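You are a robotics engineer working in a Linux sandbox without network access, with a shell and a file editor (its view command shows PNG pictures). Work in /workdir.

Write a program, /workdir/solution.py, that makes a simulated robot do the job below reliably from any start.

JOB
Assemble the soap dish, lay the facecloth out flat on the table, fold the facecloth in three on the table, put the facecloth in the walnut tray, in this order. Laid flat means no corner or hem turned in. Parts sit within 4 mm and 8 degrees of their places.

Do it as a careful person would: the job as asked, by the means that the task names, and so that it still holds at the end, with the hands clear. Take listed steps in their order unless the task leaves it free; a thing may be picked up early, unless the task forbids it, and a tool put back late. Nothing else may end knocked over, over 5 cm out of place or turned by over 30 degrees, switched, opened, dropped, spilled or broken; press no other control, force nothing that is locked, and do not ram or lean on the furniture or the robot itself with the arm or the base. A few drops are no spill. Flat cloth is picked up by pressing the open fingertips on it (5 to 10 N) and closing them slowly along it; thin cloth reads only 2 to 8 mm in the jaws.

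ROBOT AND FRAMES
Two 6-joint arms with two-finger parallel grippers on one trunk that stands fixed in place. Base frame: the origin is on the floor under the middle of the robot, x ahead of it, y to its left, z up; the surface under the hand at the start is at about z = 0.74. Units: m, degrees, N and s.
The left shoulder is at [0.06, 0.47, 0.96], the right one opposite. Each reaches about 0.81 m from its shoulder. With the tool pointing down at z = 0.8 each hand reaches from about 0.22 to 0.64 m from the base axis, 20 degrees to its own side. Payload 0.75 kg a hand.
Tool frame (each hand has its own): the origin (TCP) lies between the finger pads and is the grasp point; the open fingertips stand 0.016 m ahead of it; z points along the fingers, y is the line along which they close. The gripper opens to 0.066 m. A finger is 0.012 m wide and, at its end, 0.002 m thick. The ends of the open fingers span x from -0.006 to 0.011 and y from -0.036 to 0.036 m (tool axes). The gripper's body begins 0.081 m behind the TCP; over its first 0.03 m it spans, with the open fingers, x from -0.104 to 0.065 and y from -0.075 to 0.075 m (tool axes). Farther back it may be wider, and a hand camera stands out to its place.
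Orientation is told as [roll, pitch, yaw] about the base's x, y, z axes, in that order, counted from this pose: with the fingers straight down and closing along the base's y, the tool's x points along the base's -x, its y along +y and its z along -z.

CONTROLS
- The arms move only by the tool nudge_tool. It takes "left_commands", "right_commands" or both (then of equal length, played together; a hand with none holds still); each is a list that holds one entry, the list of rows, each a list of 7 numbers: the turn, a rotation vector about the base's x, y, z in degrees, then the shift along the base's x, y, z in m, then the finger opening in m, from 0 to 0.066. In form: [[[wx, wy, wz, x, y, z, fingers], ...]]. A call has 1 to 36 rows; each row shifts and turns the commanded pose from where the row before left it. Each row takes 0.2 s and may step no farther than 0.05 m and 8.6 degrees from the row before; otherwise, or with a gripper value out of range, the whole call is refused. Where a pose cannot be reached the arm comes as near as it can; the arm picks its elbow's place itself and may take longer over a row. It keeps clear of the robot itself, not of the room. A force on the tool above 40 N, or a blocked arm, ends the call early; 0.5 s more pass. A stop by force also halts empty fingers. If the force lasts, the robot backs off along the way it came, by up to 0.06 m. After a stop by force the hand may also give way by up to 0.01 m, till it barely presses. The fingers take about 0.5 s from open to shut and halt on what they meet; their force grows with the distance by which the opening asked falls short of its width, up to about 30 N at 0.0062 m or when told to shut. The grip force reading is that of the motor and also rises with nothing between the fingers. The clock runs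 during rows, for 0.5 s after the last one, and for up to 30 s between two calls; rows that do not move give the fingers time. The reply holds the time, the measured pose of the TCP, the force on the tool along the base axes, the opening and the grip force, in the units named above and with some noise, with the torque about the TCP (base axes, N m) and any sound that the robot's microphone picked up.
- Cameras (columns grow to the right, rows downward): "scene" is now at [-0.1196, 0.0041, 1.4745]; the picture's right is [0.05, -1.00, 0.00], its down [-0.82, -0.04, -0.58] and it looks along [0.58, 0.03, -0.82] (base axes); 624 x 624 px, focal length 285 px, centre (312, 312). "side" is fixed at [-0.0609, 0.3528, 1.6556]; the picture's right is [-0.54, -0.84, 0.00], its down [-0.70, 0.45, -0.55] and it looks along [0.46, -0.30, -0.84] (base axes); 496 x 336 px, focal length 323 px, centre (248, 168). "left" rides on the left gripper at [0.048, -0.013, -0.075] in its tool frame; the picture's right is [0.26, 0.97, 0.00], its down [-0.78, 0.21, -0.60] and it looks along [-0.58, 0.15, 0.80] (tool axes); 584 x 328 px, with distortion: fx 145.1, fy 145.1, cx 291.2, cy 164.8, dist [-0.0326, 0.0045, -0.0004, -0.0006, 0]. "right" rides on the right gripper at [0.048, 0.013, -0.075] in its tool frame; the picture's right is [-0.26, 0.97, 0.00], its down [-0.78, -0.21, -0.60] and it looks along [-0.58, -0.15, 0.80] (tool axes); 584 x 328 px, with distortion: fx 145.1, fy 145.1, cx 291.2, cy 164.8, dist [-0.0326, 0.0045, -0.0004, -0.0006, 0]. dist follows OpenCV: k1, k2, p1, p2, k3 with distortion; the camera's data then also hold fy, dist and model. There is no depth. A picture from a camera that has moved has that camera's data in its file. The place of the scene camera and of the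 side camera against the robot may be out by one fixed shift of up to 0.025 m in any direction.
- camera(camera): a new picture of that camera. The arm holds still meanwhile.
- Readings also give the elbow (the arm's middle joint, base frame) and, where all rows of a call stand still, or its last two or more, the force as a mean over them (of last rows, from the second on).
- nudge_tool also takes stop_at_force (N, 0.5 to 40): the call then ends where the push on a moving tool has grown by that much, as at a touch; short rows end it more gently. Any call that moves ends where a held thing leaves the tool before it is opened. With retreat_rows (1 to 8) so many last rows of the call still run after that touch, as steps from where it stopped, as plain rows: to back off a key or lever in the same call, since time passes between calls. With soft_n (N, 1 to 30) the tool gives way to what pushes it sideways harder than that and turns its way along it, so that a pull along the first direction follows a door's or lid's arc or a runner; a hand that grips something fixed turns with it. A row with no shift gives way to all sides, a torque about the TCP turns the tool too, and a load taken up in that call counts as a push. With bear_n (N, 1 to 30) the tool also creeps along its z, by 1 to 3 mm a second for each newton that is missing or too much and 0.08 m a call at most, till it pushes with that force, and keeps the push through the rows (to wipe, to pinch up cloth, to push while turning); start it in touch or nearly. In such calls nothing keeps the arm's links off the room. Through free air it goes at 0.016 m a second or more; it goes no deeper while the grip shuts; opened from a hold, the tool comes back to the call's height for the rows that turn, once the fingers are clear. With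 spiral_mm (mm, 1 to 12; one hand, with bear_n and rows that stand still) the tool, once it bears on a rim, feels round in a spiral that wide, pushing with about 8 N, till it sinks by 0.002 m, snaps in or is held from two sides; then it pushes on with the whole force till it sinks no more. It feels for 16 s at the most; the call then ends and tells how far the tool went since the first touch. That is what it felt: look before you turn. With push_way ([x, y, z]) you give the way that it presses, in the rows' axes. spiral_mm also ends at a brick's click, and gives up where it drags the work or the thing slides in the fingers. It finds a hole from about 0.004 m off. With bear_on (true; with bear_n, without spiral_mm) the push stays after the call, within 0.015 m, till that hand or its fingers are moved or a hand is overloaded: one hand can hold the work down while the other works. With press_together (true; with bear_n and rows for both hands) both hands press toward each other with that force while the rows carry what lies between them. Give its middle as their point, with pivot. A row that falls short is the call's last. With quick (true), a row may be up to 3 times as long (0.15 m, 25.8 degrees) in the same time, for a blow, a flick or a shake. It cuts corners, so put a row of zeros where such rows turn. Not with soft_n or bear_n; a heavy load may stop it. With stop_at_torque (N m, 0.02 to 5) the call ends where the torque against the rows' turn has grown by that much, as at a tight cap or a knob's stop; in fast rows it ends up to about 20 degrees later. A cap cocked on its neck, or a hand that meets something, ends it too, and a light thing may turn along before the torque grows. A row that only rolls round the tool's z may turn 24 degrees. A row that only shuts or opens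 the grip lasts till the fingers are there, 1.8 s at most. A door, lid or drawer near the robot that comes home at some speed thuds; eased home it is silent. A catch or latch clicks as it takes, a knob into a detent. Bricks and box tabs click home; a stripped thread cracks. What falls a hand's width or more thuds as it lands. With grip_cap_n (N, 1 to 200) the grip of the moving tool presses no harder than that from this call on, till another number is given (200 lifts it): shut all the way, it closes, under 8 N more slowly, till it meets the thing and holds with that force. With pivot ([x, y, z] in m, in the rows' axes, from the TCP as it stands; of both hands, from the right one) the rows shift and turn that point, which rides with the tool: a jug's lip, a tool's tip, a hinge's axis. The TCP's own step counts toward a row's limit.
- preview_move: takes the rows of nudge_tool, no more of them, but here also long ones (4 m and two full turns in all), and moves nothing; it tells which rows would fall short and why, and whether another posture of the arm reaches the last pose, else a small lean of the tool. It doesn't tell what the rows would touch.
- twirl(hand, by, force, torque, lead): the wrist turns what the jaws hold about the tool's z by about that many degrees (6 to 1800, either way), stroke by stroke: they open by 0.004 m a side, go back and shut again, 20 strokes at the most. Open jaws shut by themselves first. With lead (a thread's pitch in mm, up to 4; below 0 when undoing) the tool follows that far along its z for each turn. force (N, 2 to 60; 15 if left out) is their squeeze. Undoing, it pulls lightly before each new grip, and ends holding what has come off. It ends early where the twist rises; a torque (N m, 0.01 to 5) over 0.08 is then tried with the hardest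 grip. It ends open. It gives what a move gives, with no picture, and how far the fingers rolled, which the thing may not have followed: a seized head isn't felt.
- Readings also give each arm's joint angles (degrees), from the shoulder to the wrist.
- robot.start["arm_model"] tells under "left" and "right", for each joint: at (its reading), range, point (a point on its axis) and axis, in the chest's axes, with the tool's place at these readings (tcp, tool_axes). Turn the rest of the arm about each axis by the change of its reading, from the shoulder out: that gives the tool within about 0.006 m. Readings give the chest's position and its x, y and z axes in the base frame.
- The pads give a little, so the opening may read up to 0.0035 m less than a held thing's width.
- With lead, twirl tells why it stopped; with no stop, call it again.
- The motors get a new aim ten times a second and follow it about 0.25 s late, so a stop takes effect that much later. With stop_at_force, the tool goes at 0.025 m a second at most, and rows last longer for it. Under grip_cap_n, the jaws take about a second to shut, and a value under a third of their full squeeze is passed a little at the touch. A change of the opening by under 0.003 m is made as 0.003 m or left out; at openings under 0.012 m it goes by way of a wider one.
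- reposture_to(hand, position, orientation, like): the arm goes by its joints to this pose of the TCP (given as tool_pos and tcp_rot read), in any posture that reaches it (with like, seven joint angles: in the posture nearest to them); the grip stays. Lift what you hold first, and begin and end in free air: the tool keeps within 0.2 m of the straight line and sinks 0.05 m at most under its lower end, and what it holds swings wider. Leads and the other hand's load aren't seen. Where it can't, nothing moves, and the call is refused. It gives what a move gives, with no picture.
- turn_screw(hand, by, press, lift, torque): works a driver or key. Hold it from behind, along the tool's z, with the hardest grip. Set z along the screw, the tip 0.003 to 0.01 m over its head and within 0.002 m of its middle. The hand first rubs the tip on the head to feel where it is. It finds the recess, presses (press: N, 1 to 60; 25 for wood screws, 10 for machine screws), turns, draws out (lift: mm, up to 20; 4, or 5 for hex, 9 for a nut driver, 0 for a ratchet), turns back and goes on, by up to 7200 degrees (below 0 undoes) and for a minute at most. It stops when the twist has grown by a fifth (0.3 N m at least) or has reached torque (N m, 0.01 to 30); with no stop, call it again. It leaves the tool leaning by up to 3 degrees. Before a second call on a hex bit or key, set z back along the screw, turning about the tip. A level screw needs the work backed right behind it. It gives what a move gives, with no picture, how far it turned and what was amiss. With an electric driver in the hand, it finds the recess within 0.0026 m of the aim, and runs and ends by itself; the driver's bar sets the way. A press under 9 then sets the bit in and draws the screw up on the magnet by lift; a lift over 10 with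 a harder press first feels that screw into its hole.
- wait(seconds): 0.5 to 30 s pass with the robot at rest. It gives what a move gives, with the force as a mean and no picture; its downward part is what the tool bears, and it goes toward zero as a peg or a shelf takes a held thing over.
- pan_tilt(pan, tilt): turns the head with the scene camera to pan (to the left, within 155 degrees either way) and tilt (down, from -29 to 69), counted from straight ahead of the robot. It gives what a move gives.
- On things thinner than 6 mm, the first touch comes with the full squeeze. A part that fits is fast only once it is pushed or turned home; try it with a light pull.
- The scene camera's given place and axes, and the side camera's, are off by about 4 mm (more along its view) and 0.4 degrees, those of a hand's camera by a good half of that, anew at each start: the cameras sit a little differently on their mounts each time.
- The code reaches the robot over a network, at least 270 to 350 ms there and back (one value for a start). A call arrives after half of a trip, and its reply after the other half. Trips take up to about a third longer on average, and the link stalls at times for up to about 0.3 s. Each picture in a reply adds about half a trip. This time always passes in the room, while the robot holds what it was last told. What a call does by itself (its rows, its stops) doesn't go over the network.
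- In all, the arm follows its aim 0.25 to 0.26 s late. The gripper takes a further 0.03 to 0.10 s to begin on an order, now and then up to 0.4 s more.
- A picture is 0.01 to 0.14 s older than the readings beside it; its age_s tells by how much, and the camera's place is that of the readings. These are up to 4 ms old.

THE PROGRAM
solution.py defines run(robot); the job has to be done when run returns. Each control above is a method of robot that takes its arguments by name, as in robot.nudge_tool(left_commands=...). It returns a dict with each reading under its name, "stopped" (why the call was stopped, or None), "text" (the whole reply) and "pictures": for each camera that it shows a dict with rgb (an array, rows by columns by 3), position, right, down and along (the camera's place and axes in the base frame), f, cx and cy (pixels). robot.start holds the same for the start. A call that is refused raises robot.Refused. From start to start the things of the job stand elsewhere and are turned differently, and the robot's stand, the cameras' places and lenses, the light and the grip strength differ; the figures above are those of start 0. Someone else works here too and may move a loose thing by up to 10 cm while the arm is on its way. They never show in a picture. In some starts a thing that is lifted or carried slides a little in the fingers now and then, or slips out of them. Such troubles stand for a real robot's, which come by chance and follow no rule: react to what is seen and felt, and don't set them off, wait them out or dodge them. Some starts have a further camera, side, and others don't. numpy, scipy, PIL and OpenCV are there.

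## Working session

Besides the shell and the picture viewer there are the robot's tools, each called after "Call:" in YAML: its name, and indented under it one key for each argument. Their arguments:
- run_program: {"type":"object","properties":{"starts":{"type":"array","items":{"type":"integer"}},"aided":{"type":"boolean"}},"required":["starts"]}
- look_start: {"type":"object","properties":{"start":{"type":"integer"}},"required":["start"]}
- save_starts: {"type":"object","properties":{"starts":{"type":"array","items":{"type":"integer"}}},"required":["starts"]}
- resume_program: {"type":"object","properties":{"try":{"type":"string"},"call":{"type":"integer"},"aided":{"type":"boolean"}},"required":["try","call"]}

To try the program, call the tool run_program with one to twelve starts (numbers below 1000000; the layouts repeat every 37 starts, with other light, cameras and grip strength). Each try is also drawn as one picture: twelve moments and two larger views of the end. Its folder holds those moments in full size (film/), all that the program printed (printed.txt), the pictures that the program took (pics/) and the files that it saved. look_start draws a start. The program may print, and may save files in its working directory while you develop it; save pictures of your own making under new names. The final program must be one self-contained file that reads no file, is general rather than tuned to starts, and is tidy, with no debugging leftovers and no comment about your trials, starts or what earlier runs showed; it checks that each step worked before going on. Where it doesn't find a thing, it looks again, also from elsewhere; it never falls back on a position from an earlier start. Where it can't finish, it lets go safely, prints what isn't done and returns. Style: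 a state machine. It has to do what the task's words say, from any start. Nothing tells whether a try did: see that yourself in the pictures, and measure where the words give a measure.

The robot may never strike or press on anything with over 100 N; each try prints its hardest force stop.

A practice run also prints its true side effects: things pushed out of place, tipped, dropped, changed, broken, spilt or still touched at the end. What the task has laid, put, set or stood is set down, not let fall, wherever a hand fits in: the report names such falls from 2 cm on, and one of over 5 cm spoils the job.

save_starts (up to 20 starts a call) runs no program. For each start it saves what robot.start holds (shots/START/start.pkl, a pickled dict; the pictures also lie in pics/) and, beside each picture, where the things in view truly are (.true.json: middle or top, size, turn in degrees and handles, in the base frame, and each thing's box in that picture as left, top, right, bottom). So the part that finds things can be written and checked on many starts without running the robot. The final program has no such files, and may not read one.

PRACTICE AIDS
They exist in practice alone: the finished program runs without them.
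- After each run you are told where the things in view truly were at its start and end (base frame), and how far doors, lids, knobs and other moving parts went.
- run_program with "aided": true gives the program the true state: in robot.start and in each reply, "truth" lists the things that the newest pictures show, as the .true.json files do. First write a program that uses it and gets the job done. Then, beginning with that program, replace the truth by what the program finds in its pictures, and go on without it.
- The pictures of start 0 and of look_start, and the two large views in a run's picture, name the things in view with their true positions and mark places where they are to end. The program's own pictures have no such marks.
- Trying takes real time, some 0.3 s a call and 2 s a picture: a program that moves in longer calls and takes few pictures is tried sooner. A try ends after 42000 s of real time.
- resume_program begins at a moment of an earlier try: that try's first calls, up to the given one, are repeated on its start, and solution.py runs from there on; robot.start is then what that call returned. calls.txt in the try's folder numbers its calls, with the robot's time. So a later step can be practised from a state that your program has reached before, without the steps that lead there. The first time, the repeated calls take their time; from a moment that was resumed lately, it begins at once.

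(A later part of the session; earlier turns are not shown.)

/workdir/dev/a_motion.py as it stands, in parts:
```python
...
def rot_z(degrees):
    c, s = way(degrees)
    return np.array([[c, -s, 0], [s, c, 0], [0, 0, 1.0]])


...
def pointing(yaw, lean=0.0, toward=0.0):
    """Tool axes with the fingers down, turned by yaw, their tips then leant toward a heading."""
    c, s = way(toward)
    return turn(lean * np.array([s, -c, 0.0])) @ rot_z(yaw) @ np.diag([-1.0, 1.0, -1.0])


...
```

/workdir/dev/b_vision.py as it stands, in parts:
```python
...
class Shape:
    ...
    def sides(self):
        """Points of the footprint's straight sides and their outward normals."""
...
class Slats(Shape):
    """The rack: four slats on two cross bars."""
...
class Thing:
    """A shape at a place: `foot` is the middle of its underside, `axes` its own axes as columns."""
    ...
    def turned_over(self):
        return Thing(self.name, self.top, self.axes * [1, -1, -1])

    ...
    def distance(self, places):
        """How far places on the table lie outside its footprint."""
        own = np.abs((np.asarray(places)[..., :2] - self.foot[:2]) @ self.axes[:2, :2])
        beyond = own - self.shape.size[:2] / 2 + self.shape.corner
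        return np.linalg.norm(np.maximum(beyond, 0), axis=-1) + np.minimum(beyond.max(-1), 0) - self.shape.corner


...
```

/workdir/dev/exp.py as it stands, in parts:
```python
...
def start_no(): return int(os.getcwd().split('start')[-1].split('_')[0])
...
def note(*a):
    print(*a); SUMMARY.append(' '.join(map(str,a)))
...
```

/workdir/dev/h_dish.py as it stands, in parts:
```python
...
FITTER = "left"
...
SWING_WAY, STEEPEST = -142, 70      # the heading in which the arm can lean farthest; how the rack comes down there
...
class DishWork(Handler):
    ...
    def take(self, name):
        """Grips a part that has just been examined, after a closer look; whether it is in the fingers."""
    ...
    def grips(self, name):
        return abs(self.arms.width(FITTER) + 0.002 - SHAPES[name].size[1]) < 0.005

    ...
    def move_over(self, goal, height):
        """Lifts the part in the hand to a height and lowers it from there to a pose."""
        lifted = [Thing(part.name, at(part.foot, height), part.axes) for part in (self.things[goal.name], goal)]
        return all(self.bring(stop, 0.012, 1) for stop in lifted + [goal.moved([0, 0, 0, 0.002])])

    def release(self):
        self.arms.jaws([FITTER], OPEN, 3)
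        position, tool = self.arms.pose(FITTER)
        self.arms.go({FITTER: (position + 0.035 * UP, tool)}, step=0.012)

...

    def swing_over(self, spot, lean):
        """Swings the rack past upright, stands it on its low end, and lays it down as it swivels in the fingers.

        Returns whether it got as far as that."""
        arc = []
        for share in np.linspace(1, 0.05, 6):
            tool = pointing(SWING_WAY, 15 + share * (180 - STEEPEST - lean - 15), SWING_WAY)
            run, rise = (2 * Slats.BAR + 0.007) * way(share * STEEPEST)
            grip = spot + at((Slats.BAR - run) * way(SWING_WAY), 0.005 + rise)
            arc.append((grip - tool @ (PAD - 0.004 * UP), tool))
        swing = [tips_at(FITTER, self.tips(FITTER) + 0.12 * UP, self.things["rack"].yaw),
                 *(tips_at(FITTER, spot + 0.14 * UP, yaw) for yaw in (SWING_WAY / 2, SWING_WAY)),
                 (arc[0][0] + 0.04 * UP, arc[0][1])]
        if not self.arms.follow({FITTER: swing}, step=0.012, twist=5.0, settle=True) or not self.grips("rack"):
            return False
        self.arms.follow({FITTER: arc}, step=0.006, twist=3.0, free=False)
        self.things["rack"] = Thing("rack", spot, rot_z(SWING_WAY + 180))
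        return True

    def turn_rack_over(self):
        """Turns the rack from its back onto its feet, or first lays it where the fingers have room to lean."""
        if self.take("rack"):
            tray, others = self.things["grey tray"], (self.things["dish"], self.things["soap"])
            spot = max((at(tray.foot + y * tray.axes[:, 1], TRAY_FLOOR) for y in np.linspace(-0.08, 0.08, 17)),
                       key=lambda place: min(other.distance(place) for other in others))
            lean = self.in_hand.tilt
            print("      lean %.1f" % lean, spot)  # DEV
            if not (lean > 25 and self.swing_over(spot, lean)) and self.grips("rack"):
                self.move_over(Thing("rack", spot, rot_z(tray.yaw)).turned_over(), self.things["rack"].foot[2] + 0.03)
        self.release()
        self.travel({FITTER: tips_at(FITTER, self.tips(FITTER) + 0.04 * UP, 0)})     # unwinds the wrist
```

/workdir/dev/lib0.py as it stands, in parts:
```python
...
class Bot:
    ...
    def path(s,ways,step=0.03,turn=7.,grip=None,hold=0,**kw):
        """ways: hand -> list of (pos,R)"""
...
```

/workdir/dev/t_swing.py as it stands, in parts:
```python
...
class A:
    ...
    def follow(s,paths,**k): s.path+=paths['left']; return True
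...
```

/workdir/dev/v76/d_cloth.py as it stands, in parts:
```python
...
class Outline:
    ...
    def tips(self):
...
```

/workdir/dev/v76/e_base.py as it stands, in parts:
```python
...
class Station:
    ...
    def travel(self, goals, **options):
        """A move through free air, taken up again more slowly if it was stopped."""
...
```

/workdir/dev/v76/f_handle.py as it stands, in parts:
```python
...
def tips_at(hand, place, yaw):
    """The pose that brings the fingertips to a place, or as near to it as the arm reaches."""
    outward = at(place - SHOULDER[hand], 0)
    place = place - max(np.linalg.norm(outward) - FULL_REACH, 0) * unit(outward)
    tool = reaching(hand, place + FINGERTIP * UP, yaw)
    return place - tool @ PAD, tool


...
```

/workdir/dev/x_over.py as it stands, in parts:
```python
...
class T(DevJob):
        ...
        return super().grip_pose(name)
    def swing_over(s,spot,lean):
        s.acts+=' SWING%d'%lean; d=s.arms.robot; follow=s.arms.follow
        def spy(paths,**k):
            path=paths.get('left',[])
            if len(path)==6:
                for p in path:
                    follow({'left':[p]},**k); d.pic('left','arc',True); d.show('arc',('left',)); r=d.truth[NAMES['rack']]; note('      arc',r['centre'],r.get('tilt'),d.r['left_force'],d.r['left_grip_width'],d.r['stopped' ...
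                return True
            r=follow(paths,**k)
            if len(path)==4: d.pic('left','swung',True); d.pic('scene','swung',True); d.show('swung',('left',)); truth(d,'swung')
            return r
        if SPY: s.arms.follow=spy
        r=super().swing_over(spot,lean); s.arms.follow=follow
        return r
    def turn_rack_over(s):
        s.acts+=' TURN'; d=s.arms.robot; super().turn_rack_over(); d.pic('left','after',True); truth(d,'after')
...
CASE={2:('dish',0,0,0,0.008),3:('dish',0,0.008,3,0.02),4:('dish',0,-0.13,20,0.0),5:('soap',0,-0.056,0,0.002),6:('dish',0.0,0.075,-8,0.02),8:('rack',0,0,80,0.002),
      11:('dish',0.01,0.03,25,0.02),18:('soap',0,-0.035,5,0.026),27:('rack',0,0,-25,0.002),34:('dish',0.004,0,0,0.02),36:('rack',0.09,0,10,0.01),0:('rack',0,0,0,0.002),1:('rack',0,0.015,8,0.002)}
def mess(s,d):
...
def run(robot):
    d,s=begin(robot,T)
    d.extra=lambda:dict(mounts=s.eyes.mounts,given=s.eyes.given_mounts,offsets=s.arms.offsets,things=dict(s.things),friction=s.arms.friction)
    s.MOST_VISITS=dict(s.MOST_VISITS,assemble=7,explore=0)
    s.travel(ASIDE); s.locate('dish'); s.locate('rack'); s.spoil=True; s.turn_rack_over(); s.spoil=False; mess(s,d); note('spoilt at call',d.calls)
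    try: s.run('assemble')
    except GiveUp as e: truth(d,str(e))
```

```bash
cd /workdir && sed -n 175,300p dev/b_vision.py
```

```text
    def pattern(self, x, y, ground):
        inside = (np.abs(x) < self.size[0] / 2) & (np.abs(y) < self.size[1] / 2)
        slat = np.abs(y % self.PITCH - self.PITCH / 2) < self.WIDTH / 2
        gap = 0.75 * np.array(SHADOW) + 0.25 * np.array(ground)
        return np.where(inside[..., None], np.where(slat[..., None], self.colour, gap), ground)

    def upper_edges(self):
        """Points round the slats' tops, each with its outward normal."""
        edges = []
        for middle, sign in itertools.product(self.SLATS, (-1, 1)):
            side, end, top = middle + sign * self.WIDTH / 2, sign * self.size[0] / 2, self.size[2]
            edges += [([x, side, top], [0, sign, 0]) for x in np.linspace(-0.048, 0.048, 14)]
            edges += [([end, middle + y, top], [sign, 0, 0]) for y in (-0.002, 0, 0.002)]
        return np.array(edges)

    def lower_edges(self):
        """The same for its underside: the slats between the cross bars, the bars' ends, their outer sides."""
        edges = []
        for sign in (-1, 1):
            edges += [([x, middle + sign * self.WIDTH / 2, self.size[2] - self.THICKNESS], [0, sign, 0])
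                      for middle in self.SLATS for x in np.linspace(-0.028, 0.028, 9)]
            edges += [([bar + x, sign * self.size[1] / 2, 0], [0, sign, 0])
                      for bar in (-self.BAR, self.BAR) for x in np.linspace(-0.003, 0.003, 6)]
            edges += [([sign * (self.BAR + self.WIDTH / 2), gap + y, 0], [sign, 0, 0])
                      for gap in (-self.PITCH, 0, self.PITCH) for y in (-0.001, 0, 0.001)]
        return np.array(edges)

    def outline(self, eye):
        points, normals = np.moveaxis(self.lower_edges if eye[2] < 0 else self.upper_edges, 1, 0)
        facing = np.einsum("ij,ij->i", normals, eye - points) > 0.004
        return points, np.cross(UP, normals), normals, np.where(facing, 0.15, 1.0) * (1 + 2 * np.abs(normals[:, 0]))


class Bar(Shape):
    """The soap, told by its pink, or by the white to which glare burns it."""

    def profile(self, colours, wood):
        burnt = np.clip((colours.min(-1) - 240) / 24, 0, 1)
        return np.maximum(np.log(colours) @ MIX @ self.tell, -0.05) + 0.18 * burnt


class Fingertips:
    """The edges of the open fingers near their tips, in the tool's axes."""

    @staticmethod
    def profile(colours, wood):
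        return -(colours / colours.max(1, keepdims=True)).mean(-1)

    @staticmethod
    def outline(eye):
        far, near = np.array([-0.0006, 0.0324, 0.015]), np.array([0.0094, 0.0326, 0.015])
        lines = [(far, near, (0, 0, 1), np.linspace(0.3, 0.7, 4)),
                 (far, (-0.0122, 0.0355, -0.02), (-1, 0, 0), np.linspace(0.1, 0.8, 8)),
                 (near, (0.0112, 0.048, -0.004), (1, 0, 0), np.linspace(0.15, 0.8, 8))]
        rows = [(mirror * (start + share * (end - start)), mirror * unit(end - start), outward)
                for mirror in np.array([[1, 1, 1], [1, -1, 1]])
                for start, end, outward, shares in lines for share in shares]
        return *np.moveaxis(np.array(rows), 1, 0), np.ones(len(rows))


SHAPES = {
    "fingertips": Fingertips,
    "dish": Shape((0.1177, 0.0694, 0.0183), WHITE, (1.0, 0.0, -0.6), 0.012, 0.001, 0.002),
    "rack": Slats((0.105, 0.058, 0.0203), (215, 190, 130), (0.8, 0.0, 0.6), 0.0, grounds=(GREY, WOOD, WHITE)),
    "soap": Bar((0.0745, 0.0463, 0.024), (232, 170, 175), (0.0, 1.0, -0.6), 0.009, 0.0057),
    "grey tray": Shape((0.150, 0.290, 0.013), GREY, (0.0, -0.4, -0.8), 0.02, 0.001, 0.003, (WOOD,)),
    "walnut tray": Shape((0.348, 0.188, 0.025), (110, 75, 58), (-0.5, 0.9, -0.5), 0.025, 0.002, 0.001, (WOOD,)),
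}


class Thing:
    """A shape at a place: `foot` is the middle of its underside, `axes` its own axes as columns."""

    def __init__(self, name, foot, axes):
        self.name, self.shape = name, SHAPES[name]
        self.foot, self.axes = np.array(foot, float), axes

    @property
    def yaw(self):
        return wrap(heading(self.axes[:, 0]), 180)

    @property
    def tilt(self):
        return float(np.degrees(np.arccos(min(abs(self.axes[2, 2]), 1.0))))

    @property
    def top(self):
        return self.foot + self.shape.size[2] * self.axes[:, 2]

    @property
    def on_its_back(self):
        return self.axes[2, 2] < 0

    def level(self, z):
        return Thing(self.name, at(self.foot, z), rot_z(self.yaw))

    def turned_over(self):
        return Thing(self.name, self.top, self.axes * [1, -1, -1])

    def moved(self, by):
        """The thing moved by x, y, yaw and, if they are given, by z, roll and pitch."""
        x, y, yaw, z, roll, pitch = np.r_[by, np.zeros(6 - len(by))]
        return Thing(self.name, self.foot + [x, y, z], turn([roll, pitch, yaw]) @ self.axes)

    def shifted(self, by):
        """The thing moved along its own axes."""
        return Thing(self.name, self.foot + self.axes @ by, self.axes)

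    def within(self, origin, axes):
        """The same thing told in another frame."""
        return Thing(self.name, (self.foot - origin) @ axes, axes.T @ self.axes)

    def out_of(self, origin, axes):
        return Thing(self.name, origin + axes @ self.foot, axes @ self.axes)

    def corners(self, margin=0.0):
        half = self.shape.size[:2] / 2 + margin
        return self.foot[:2] + (np.array([[1, 1], [-1, 1], [-1, -1], [1, -1]]) * half) @ self.axes[:2, :2].T

    def distance(self, places):
        """How far places on the table lie outside its footprint."""
        own = np.abs((np.asarray(places)[..., :2] - self.foot[:2]) @ self.axes[:2, :2])
        beyond = own - self.shape.size[:2] / 2 + self.shape.corner
        return np.linalg.norm(np.maximum(beyond, 0), axis=-1) + np.minimum(beyond.max(-1), 0) - self.shape.corner
```

```bash
cd /workdir && python3 - <<'E'
p='dev/h_dish.py'; s=open(p).read()
old=s[s.index('    def turn_rack_over(self):'):]
new='''    def turn_rack_over(self):
        """Turns the rack from its back onto its feet, or first lays it where the fingers have room to lean."""
        if self.take("rack"):
            spot, lean = self.room_to_swing(), self.in_hand.tilt
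            print("      lean %.1f" % lean, spot)  # DEV
            if not (lean > 25 and self.swing_over(spot, lean)) and self.grips("rack"):
                laid = Thing("rack", spot, rot_z(self.things["grey tray"].yaw)).turned_over()
                self.move_over(laid, self.things["rack"].foot[2] + 0.03)
        self.release()
        self.travel({FITTER: tips_at(FITTER, self.tips(FITTER) + 0.04 * UP, 0)})     # unwinds the wrist
'''
s=s.replace(old,new)
s=s.replace('''    def swing_over(self, spot, lean):''','''    def room_to_swing(self):
        """A place where the rack comes down clear of the other parts: on the grey tray, or else to the right of it."""
        tray, others = self.things["grey tray"], (self.things["dish"], self.things["soap"])
        left, rim = at(way(tray.yaw + 90), 0), SHAPES["rack"].sides()[0] @ rot_z(SWING_WAY).T
        spots = [at(tray.foot + y * left, TRAY_FLOOR) for y in np.linspace(-0.08, 0.08, 17)]
        rooms = [min(other.distance(spot + rim).min() for other in others) for spot in spots]
        print("      room", np.round(max(rooms), 4))  # DEV
        return spots[np.argmax(rooms)] if max(rooms) > 0.004 else at(tray.foot - 0.215 * left, TABLE)

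    def swing_over(self, spot, lean):''')
s=s.replace("self.arms.follow({FITTER: arc}, step=0.006, twist=3.0, free=False)","self.arms.follow({FITTER: arc}, step=0.006, twist=3.0, free=False, stop_at_force=25)")
open(p,'w').write(s)
p='dev/x_over.py'; s=open(p).read()
s=s.replace("r=super().swing_over(spot,lean); s.arms.follow=follow","r=super().swing_over(spot,lean); s.arms.follow=follow; s.acts+=' %s %s %s'%(r,d.r['stopped'],spot)")
s=s.replace("s.turn_rack_over(); s.spoil=False","s.turn_rack_over(); note(s.acts); s.spoil=False")
s=s.replace("    def turn_rack_over(s):","    def room_to_swing(s):\n        if start_no() in (18,5) and not s.spoil: t=s.things['grey tray']; return at(t.foot-0.215*at(way(t.yaw+90),0),TABLE)\n        return super().room_to_swing()\n    def turn_rack_over(s):")
open(p,'w').write(s)
E
cp dev/x_over.py solution.py; python3 -c "
import sys; sys.path.insert(0,'dev'); import exp"; grep -n "room\|lean\|lost" runs/081_start6/log.txt
```

```text
5:      lean 40.1 [0.302 0.19  0.746]
28:      lean 0.3 [0.302 0.19  0.746]
41:      lean 40.3 [0.302 0.19  0.746]
51:      lean 40.4 [0.302 0.19  0.746]
```

Call:
run_program:
  starts: [2,5,6,18,27,8]
  aided: true

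```text
start 2: the program ran to its end; ended at 211 s after 125 calls; force stops 1, the hardest at 40 N; side effects: none; picture: runs/082_start2/film.png
truly, at the start (base frame, m): china soap dish middle [0.286, 0.238, 0.755], turned 2.0 degrees; bamboo soap rack middle [0.3, 0.353, 0.756], turned -173.0 degrees; pink rose soap middle [0.28, 0.426, 0.758], turned 2.0 degrees; facecloth middle [0.541, 0.34, 0.758], its own corners [[0.65, 0.362, 0.763], [0.539, 0.389, 0.743], [0.528, 0.413, 0.768], [0.479, 0.19, 0.743]], 36% lying open; table top [0.588, -0.129, 0.74], turned 90.0 degrees; walnut tray top [0.387, -0.327, 0.746], turned 83.0 degrees; grey soap tray middle [0.283, 0.326, 0.746], turned -88.0 degrees; walnut tray middle [0.387, -0.327, 0.753], turned -97.0 degrees
truly, at the end (base frame, m): china soap dish middle [0.286, 0.235, 0.755], turned 2.0 degrees; bamboo soap rack middle [0.285, 0.236, 0.762], turned -178.0 degrees; pink rose soap middle [0.276, 0.423, 0.758], turned 19.0 degrees; facecloth middle [0.541, 0.34, 0.758], its own corners [[0.65, 0.362, 0.763], [0.539, 0.389, 0.743], [0.526, 0.413, 0.768], [0.479, 0.19, 0.743]], 36% lying open; table top [0.588, -0.129, 0.74], turned 90.0 degrees; walnut tray top [0.387, -0.327, 0.746], turned 83.0 degrees; grey soap tray middle [0.283, 0.326, 0.746], turned -88.0 degrees
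   after dish [0.286, 0.238, 0.755] y2.0 t0 | rack [0.292, 0.348, 0.756] y-142.0 t180 | soap [0.28, 0.426, 0.758] y2.0 t0 |
 TURN SWING39 True stopped in row 10 (left hand): the force on the tool changed by as much as was asked; the commanded pose now lies on the row's line, as far along as the tool got [0.276 0.335 0.746]
   mess ('dish', 0, 0, 0, 0.008) dish [0.286, 0.238, 0.755] y2.0 t0 | rack [0.293, 0.344, 0.756] y-145.0 t180 | soap [0.279, 0.419, 0.758] y17.0 t0 |
spoilt at call 36
   after dish [0.286, 0.238, 0.755] y2.0 t0 | rack [0.28, 0.337, 0.756] y-179.0 t180 | soap [0.279, 0.419, 0.758] y17.0 t0 |
assemble p8 c64  TURN
   after dish [0.286, 0.238, 0.755] y2.0 t0 | rack [0.282, 0.338, 0.756] y-144.0 t0 | soap [0.276, 0.423, 0.758] y19.0 t0 |
assemble p16 c84  TURN SWING40 True None [0.276 0.335 0.746]
assemble p20 c116  put rack
   rack is in dish [0.286, 0.235, 0.755] y2.0 t0 | rack [0.285, 0.236, 0.762] y-178.0 t0 | soap [0.276, 0.423, 0.758] y19.0 t0 |

start 5: the program ran to its end; ended at 314 s after 216 calls; force stops 0; side effects: none; picture: runs/082_start5/film.png
truly, at the start (base frame, m): china soap dish middle [0.304, 0.111, 0.755], turned 2.0 degrees; bamboo soap rack middle [0.3, 0.211, 0.756], turned 2.0 degrees; pink rose soap middle [0.297, 0.299, 0.758], turned 2.0 degrees; facecloth middle [0.521, 0.145, 0.757], its own corners [[0.62, 0.116, 0.771], [0.537, 0.179, 0.742], [0.547, 0.207, 0.762], [0.458, 0.026, 0.743]], 34% lying open; table top [0.588, -0.229, 0.74], turned 90.0 degrees; walnut tray top [0.384, -0.415, 0.746], turned 85.0 degrees; grey soap tray middle [0.3, 0.199, 0.746], turned -88.0 degrees; walnut tray middle [0.384, -0.415, 0.753], turned -95.0 degrees
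truly, at the end (base frame, m): china soap dish middle [0.304, 0.111, 0.755], turned 2.0 degrees; bamboo soap rack middle [0.314, -0.023, 0.75], turned 3.0 degrees; pink rose soap middle [0.294, 0.302, 0.758], turned 5.0 degrees; facecloth middle [0.521, 0.145, 0.757], its own corners [[0.62, 0.116, 0.771], [0.537, 0.179, 0.742], [0.547, 0.207, 0.762], [0.458, 0.026, 0.743]], 34% lying open; table top [0.588, -0.229, 0.74], turned 90.0 degrees; walnut tray top [0.384, -0.415, 0.746], turned 85.0 degrees; grey soap tray middle [0.3, 0.199, 0.746], turned -88.0 degrees; walnut tray middle [0.384, -0.415, 0.753], turned -95.0 degrees
   after dish [0.304, 0.111, 0.755] y2.0 t0 | rack [0.306, 0.214, 0.756] y37.0 t180 | soap [0.295, 0.301, 0.758] y4.0 t0 |
 TURN SWING39 True None [0.302 0.207 0.746]
   mess ('soap', 0, -0.056, 0, 0.002) dish [0.304, 0.111, 0.755] y2.0 t0 | rack [0.297, 0.244, 0.756] y1.0 t180 | soap [0.294, 0.302, 0.758] y5.0 t0 |
spoilt at call 45
   after dish [0.304, 0.111, 0.755] y2.0 t0 | rack [0.308, -0.018, 0.75] y2.0 t180 | soap [0.294, 0.302, 0.758] y5.0 t0 |
assemble p11 c73  TURN
   after dish [0.304, 0.111, 0.755] y2.0 t0 | rack [0.305, -0.016, 0.75] y1.0 t180 | soap [0.294, 0.302, 0.758] y5.0 t0 |
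assemble p19 c98  TURN
   after dish [0.304, 0.111, 0.755] y2.0 t0 | rack [0.308, -0.016, 0.752] y2.0 t180 | soap [0.294, 0.302, 0.758] y5.0 t0 |
assemble p26 c123  TURN
   after dish [0.304, 0.111, 0.755] y2.0 t0 | rack [0.308, -0.015, 0.75] y2.0 t180 | soap [0.294, 0.302, 0.758] y5.0 t0 |
assemble p33 c148  TURN
   after dish [0.304, 0.111, 0.755] y2.0 t0 | rack [0.308, -0.015, 0.751] y2.0 t180 | soap [0.294, 0.302, 0.758] y5.0 t0 |
assemble p40 c173  TURN
   after dish [0.304, 0.111, 0.755] y2.0 t0 | rack [0.308, -0.019, 0.755] y2.0 t179 | soap [0.294, 0.302, 0.758] y5.0 t0 |
assemble p47 c198  TURN
   after dish [0.304, 0.111, 0.755] y2.0 t0 | rack [0.314, -0.023, 0.75] y3.0 t180 | soap [0.294, 0.302, 0.758] y5.0 t0 |
assemble p54 c216  TURN
   assemble dish [0.304, 0.111, 0.755] y2.0 t0 | rack [0.314, -0.023, 0.75] y3.0 t180 | soap [0.294, 0.302, 0.758] y5.0 t0 |

start 6: the program ran to its end; ended at 235 s after 146 calls; force stops 0; side effects: none; picture: runs/082_start6/film.png
truly, at the start (base frame, m): china soap dish middle [0.294, 0.104, 0.755], turned -7.0 degrees; bamboo soap rack middle [0.307, 0.203, 0.756], turned -7.0 degrees; pink rose soap middle [0.296, 0.29, 0.758], turned 129.0 degrees; facecloth middle [0.548, 0.168, 0.758], its own corners [[0.664, 0.18, 0.746], [0.544, 0.222, 0.743], [0.546, 0.239, 0.763], [0.504, 0.015, 0.743]], 34% lying open; table top [0.588, -0.229, 0.74], turned 90.0 degrees; walnut tray top [0.411, -0.438, 0.746], turned 76.0 degrees; grey soap tray middle [0.305, 0.192, 0.746], turned -97.0 degrees; walnut tray middle [0.411, -0.438, 0.753], turned -104.0 degrees
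truly, at the end (base frame, m): china soap dish middle [0.293, 0.101, 0.755], turned -7.0 degrees; bamboo soap rack middle [0.293, 0.101, 0.762], turned -7.0 degrees; pink rose soap middle [0.291, 0.292, 0.758], turned 130.0 degrees; facecloth middle [0.547, 0.168, 0.758], its own corners [[0.664, 0.18, 0.746], [0.544, 0.222, 0.743], [0.543, 0.238, 0.762], [0.504, 0.015, 0.743]], 34% lying open; table top [0.588, -0.229, 0.74], turned 90.0 degrees; walnut tray top [0.411, -0.438, 0.746], turned 76.0 degrees; grey soap tray middle [0.305, 0.192, 0.746], turned -97.0 degrees; walnut tray middle [0.411, -0.438, 0.753], turned -104.0 degrees
   after dish [0.294, 0.104, 0.755] y-7.0 t0 | rack [0.31, 0.207, 0.756] y37.0 t180 | soap [0.291, 0.292, 0.758] y130.0 t0 |
 TURN SWING39 True None [0.303 0.2   0.746]
   mess ('dish', 0.0, 0.075, -8, 0.02) dish [0.294, 0.104, 0.755] y-7.0 t0 | rack [0.293, 0.18, 0.756] y-16.0 t180 | soap [0.292, 0.292, 0.758] y130.0 t0 |
spoilt at call 45
   after dish [0.294, 0.104, 0.755] y-7.0 t0 | rack [0.306, 0.204, 0.756] y-7.0 t180 | soap [0.292, 0.292, 0.758] y130.0 t0 |
assemble p11 c73  TURN
   after dish [0.294, 0.104, 0.755] y-7.0 t0 | rack [0.314, 0.214, 0.756] y41.0 t0 | soap [0.291, 0.292, 0.758] y130.0 t0 |
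assemble p19 c93  TURN SWING39 True stopped in row 12 (left hand): the force on the tool changed by as much as was asked; the commanded pose now lies on the row's line, as far along as the tool got [0.303 0.2   0.746]
assemble p23 c140  put rack
   rack is in dish [0.293, 0.101, 0.755] y-7.0 t0 | rack [0.293, 0.101, 0.762] y-7.0 t0 | soap [0.291, 0.292, 0.758] y130.0 t0 |

start 18: the program ran to its end; ended at 122 s after 61 calls; force stops 0; side effects: none; picture: runs/082_start18/film.png
truly, at the start (base frame, m): china soap dish middle [0.264, 0.059, 0.755], turned 7.0 degrees; bamboo soap rack middle [0.252, 0.158, 0.756], turned 7.0 degrees; pink rose soap middle [0.241, 0.246, 0.758], turned 7.0 degrees; facecloth middle [0.494, 0.168, 0.757], its own corners [[0.607, 0.157, 0.744], [0.498, 0.213, 0.743], [0.438, 0.293, 0.772], [0.414, 0.03, 0.743]], 38% lying open; table top [0.538, -0.279, 0.74], turned 90.0 degrees; walnut tray top [0.396, -0.516, 0.746], turned 92.0 degrees; grey soap tray middle [0.253, 0.147, 0.746], turned -83.0 degrees
truly, at the end (base frame, m): china soap dish middle [0.264, 0.059, 0.755], turned 7.0 degrees; bamboo soap rack middle [0.241, 0.208, 0.77], turned 10.0 degrees; pink rose soap middle [0.238, 0.249, 0.758], turned 8.0 degrees; facecloth middle [0.494, 0.168, 0.757], its own corners [[0.607, 0.157, 0.744], [0.498, 0.213, 0.743], [0.438, 0.293, 0.772], [0.414, 0.03, 0.743]], 38% lying open; table top [0.538, -0.279, 0.74], turned 90.0 degrees; walnut tray top [0.396, -0.516, 0.746], turned 92.0 degrees; grey soap tray middle [0.253, 0.146, 0.746], turned -83.0 degrees; walnut tray middle [0.396, -0.516, 0.753], turned -88.0 degrees
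   after dish [0.264, 0.059, 0.755] y7.0 t0 | rack [0.257, 0.163, 0.756] y38.0 t180 | soap [0.238, 0.248, 0.758] y8.0 t0 |
 TURN SWING39 True None [0.255 0.16  0.746]
   mess ('soap', 0, -0.035, 5, 0.026) dish [0.264, 0.059, 0.755] y7.0 t0 | rack [0.241, 0.208, 0.77] y10.0 t150 | soap [0.238, 0.249, 0.758] y8.0 t0 |
spoilt at call 45
assemble p11 c61 
   explore dish [0.264, 0.059, 0.755] y7.0 t0 | rack [0.241, 0.208, 0.77] y10.0 t150 | soap [0.238, 0.249, 0.758] y8.0 t0 |

start 27: the program ran to its end; ended at 193 s after 106 calls; force stops 0; side effects: none; picture: runs/082_start27/film.png
truly, at the start (base frame, m): china soap dish middle [0.257, 0.184, 0.755], turned 4.0 degrees; bamboo soap rack middle [0.25, 0.284, 0.756], turned 4.0 degrees; pink rose soap middle [0.243, 0.371, 0.758], turned 4.0 degrees; facecloth middle [0.517, 0.257, 0.76], its own corners [[0.614, 0.28, 0.756], [0.512, 0.312, 0.743], [0.532, 0.344, 0.766], [0.456, 0.144, 0.743]], 28% lying open; table top [0.538, -0.178, 0.74], turned 90.0 degrees; walnut tray top [0.4, -0.416, 0.746], turned 66.0 degrees; grey soap tray middle [0.251, 0.272, 0.746], turned -86.0 degrees; walnut tray middle [0.4, -0.416, 0.753], turned -114.0 degrees
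truly, at the end (base frame, m): china soap dish middle [0.257, 0.181, 0.755], turned 4.0 degrees; bamboo soap rack middle [0.259, 0.181, 0.762], turned 5.0 degrees; pink rose soap middle [0.241, 0.374, 0.758], turned 5.0 degrees; facecloth middle [0.517, 0.257, 0.759], its own corners [[0.614, 0.28, 0.756], [0.512, 0.312, 0.743], [0.532, 0.344, 0.766], [0.456, 0.144, 0.743]], 29% lying open; table top [0.538, -0.178, 0.74], turned 90.0 degrees; walnut tray top [0.4, -0.416, 0.746], turned 66.0 degrees; grey soap tray middle [0.25, 0.271, 0.746], turned -86.0 degrees; walnut tray middle [0.4, -0.416, 0.753], turned -114.0 degrees
   after dish [0.257, 0.184, 0.755] y4.0 t0 | rack [0.254, 0.285, 0.756] y37.0 t180 | soap [0.241, 0.374, 0.758] y5.0 t0 |
 TURN SWING39 True None [0.248 0.284 0.746]
   mess ('rack', 0, 0, -25, 0.002) dish [0.257, 0.184, 0.755] y4.0 t0 | rack [0.252, 0.286, 0.756] y-21.0 t180 | soap [0.241, 0.374, 0.758] y5.0 t0 |
spoilt at call 45
   after dish [0.257, 0.184, 0.755] y4.0 t0 | rack [0.252, 0.283, 0.756] y37.0 t0 | soap [0.241, 0.374, 0.758] y5.0 t0 |
assemble p11 c68  TURN SWING39 True None [0.248 0.284 0.746]
assemble p16 c100  put rack
   rack is in dish [0.257, 0.181, 0.755] y4.0 t0 | rack [0.259, 0.181, 0.762] y5.0 t0 | soap [0.241, 0.374, 0.758] y5.0 t0 |

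start 8: the program ran to its end; ended at 224 s after 124 calls; force stops 0; side effects: none; picture: runs/082_start8/film.png
truly, at the start (base frame, m): china soap dish middle [0.255, 0.154, 0.755], turned -5.0 degrees; bamboo soap rack middle [0.263, 0.254, 0.756], turned -5.0 degrees; pink rose soap middle [0.27, 0.342, 0.758], turned -5.0 degrees; facecloth middle [0.506, 0.29, 0.757], its own corners [[0.621, 0.295, 0.744], [0.508, 0.332, 0.743], [0.512, 0.355, 0.762], [0.431, 0.147, 0.743]], 35% lying open; table top [0.538, -0.178, 0.74], turned 90.0 degrees; walnut tray top [0.395, -0.378, 0.746], turned 88.0 degrees; grey soap tray middle [0.262, 0.242, 0.746], turned -95.0 degrees; walnut tray middle [0.395, -0.378, 0.753], turned -92.0 degrees
truly, at the end (base frame, m): china soap dish middle [0.255, 0.151, 0.755], turned -4.0 degrees; bamboo soap rack middle [0.257, 0.149, 0.762], turned -4.0 degrees; pink rose soap middle [0.267, 0.348, 0.758], turned -4.0 degrees; facecloth middle [0.506, 0.29, 0.757], its own corners [[0.621, 0.295, 0.744], [0.508, 0.332, 0.743], [0.512, 0.355, 0.761], [0.431, 0.147, 0.743]], 35% lying open; table top [0.538, -0.178, 0.74], turned 90.0 degrees; walnut tray top [0.395, -0.378, 0.746], turned 88.0 degrees; grey soap tray middle [0.262, 0.242, 0.746], turned -95.0 degrees
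   after dish [0.255, 0.154, 0.755] y-5.0 t0 | rack [0.266, 0.253, 0.756] y38.0 t180 | soap [0.268, 0.346, 0.758] y-4.0 t0 |
 TURN SWING40 True None [0.269 0.249 0.746]
   mess ('rack', 0, 0, 80, 0.002) dish [0.255, 0.154, 0.755] y-5.0 t0 | rack [0.279, 0.261, 0.76] y39.0 t176 | soap [0.268, 0.346, 0.758] y-4.0 t0 |
spoilt at call 38
   after dish [0.255, 0.154, 0.755] y-5.0 t0 | rack [0.263, 0.253, 0.756] y-5.0 t180 | soap [0.268, 0.346, 0.758] y-4.0 t0 |
assemble p8 c66  TURN
   after dish [0.255, 0.154, 0.755] y-5.0 t0 | rack [0.264, 0.254, 0.756] y39.0 t0 | soap [0.267, 0.349, 0.758] y-4.0 t0 |
assemble p16 c86  TURN SWING40 True None [0.269 0.249 0.746]
assemble p20 c118  put rack
   rack is in dish [0.255, 0.151, 0.755] y-4.0 t0 | rack [0.257, 0.149, 0.762] y-4.0 t0 | soap [0.267, 0.348, 0.758] y-4.0 t0 |
```

```bash
cd /workdir && python3 - <<'E'
p='dev/h_dish.py'; s=open(p).read()
a=s.index('    def room_to_swing(self):')
new='''    def free_spot(self, yaw):
        """Where on the grey tray the rack, turned so, is farthest from the other parts: (how far, place)."""
        tray, others = self.things["grey tray"], (self.things["dish"], self.things["soap"])
        rim = SHAPES["rack"].sides()[0] @ rot_z(yaw).T
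        spots = [at(tray.foot + y * tray.axes[:, 1], TRAY_FLOOR) for y in np.linspace(-0.08, 0.08, 17)]
        rooms = [min(other.distance(spot + rim).min() for other in others) for spot in spots]
        return max(rooms), spots[np.argmax(rooms)]

    def swing_over(self, lean):
        """Swings the rack past upright, stands it on its low end, and lays it down as it swivels in the fingers.

        Where the grey tray has no room for that, it does so to the right of it. Returns whether it got that far."""
        tray, (room, spot) = self.things["grey tray"], self.free_spot(SWING_WAY)
        if room < 0.004:
            spot = at(tray.foot[:2] + 0.215 * way(tray.yaw - 90), TABLE)
        print("      lean %.1f room %.3f" % (lean, room), spot)  # DEV
        arc = []
        for share in np.linspace(1, 0.05, 6):
            tool = pointing(SWING_WAY, 15 + share * (180 - STEEPEST - lean - 15), SWING_WAY)
            run, rise = (2 * Slats.BAR + 0.007) * way(share * STEEPEST)
            grip = spot + at((Slats.BAR - run) * way(SWING_WAY), 0.005 + rise)
            arc.append((grip - tool @ (PAD - 0.004 * UP), tool))
        swing = [tips_at(FITTER, self.tips(FITTER) + 0.12 * UP, self.things["rack"].yaw),
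                 *(tips_at(FITTER, spot + 0.14 * UP, yaw) for yaw in (SWING_WAY / 2, SWING_WAY)),
                 (arc[0][0] + 0.04 * UP, arc[0][1])]
        if not self.arms.follow({FITTER: swing}, step=0.012, twist=5.0, settle=True) or not self.grips("rack"):
            return False
        self.arms.follow({FITTER: arc}, step=0.006, twist=3.0, free=False, stop_at_force=25)
        self.things["rack"] = Thing("rack", spot, rot_z(SWING_WAY + 180))
        return True

    def turn_rack_over(self):
        """Turns the rack from its back onto its feet, or first lays it where the fingers have room to lean."""
        if self.take("rack"):
            lean, yaw = self.in_hand.tilt, self.things["grey tray"].yaw
            if not (lean > 25 and self.swing_over(lean)) and self.grips("rack"):
                laid = Thing("rack", self.free_spot(yaw)[1], rot_z(yaw)).turned_over()
                self.move_over(laid, self.things["rack"].foot[2] + 0.03)
        self.release()
        self.travel({FITTER: tips_at(FITTER, self.tips(FITTER) + 0.04 * UP, 0)})     # unwinds the wrist
'''
s=s[:a]+new
open(p,'w').write(s)
p='dev/x_over.py'; s=open(p).read()
s=s.replace("def swing_over(s,spot,lean):","def swing_over(s,lean):").replace("super().swing_over(spot,lean)","super().swing_over(lean)").replace("' %s %s %s'%(r,d.r['stopped'],spot)","' %s %s'%(r,str(d.r['stopped'])[:18])")
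a=s.index("    def room_to_swing(s):"); b=s.index("    def turn_rack_over(s):")
s=s[:a]+"    def free_spot(s,yaw):\n        r,p=super().free_spot(yaw)\n        return (0 if start_no() in (18,5,34) and not s.spoil else r),p\n"+s[b:]
open(p,'w').write(s)
E
cp dev/x_over.py solution.py; cat runs/082_start18/log.txt | tail -22; python3 dev/sheet.py 082_start18 '01*' 4
```

```text
      on its back 0.93 against 0.79 True
      rack [260.2 166.4 766.8] yaw 37.7 tilt 0.0 quality 0.93
      off [1.2 2.2 2.1]
      off [ 1.7 -1.5  2.1] held [47.4 -0.3  8.2] tilt 0.4 q 0.88
      off [-2.  -2.2 -0. ] held [48.2 -0.   8.4] tilt 0.9 q 1.00
      off [-1.5  1.4 -0.5] held [48.4  0.5  9.1] tilt 0.2 q 0.98
   mess ('soap', 0, -0.035, 5, 0.026) dish [0.264, 0.059, 0.755] y7.0 t0 | rack [0.241, 0.208, 0.77] y10.0 t150 | soap [0.238, 0.249, 0.758] y8.0 t0 |
spoilt at call 45
== assemble pic 11 call 45 t 87.4
      dish [266.8  61.9 746.1] yaw 7.1 tilt 0.0 quality 0.91
      soap [241.8 253.2 745.8] yaw 8.8 tilt 0.0 quality 0.83
      rack [242.  221.4 754. ] yaw 8.9 tilt 28.7 quality 0.55
      looked for soap left None
      looked for rack left None
      soap [241.8 253.1 745.7] yaw 8.1 tilt 0.0 quality 0.86
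      rack [250.5 214.7 746.1] yaw 9.2 tilt 0.1 quality 0.55
      looked for soap scene [0.268 0.27  0.746]
      looked for rack scene None
      soap [238.  262.7 746.3] yaw 9.4 tilt 0.0 quality 0.61
      rack [272.6 290.6 745.7] yaw 3.8 tilt 0.0 quality 0.35
assemble p11 c61 
   explore dish [0.264, 0.059, 0.755] y7.0 t0 | rack [0.241, 0.208, 0.77] y10.0 t150 | soap [0.238, 0.249, 0.758] y8.0 t0 |
['/workdir/runs/082_start18'] 7
```

View /workdir/view/s.png

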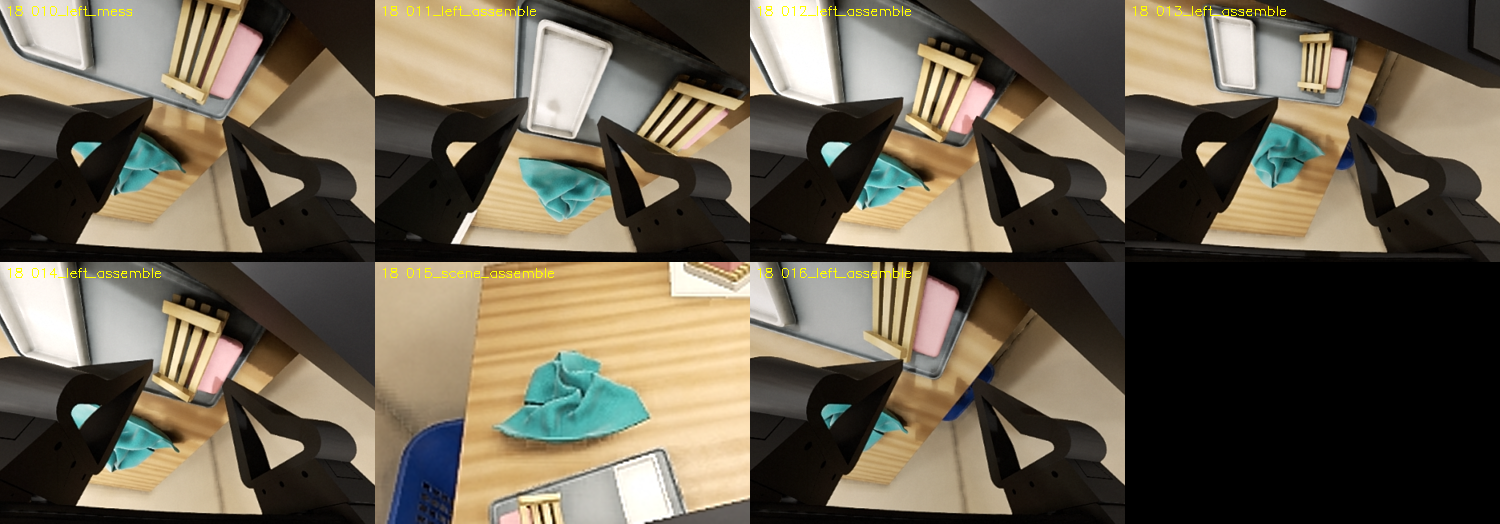

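```bash
cd /workdir && sed -i "s/18:('soap',0,-0.035,5,0.026)/18:('rack',0,0,0,0.002)/" dev/x_over.py && cp dev/x_over.py solution.py && python3 -c "
import sys; sys.path.insert(0,'dev'); import exp"
```

```text
(no output)
```

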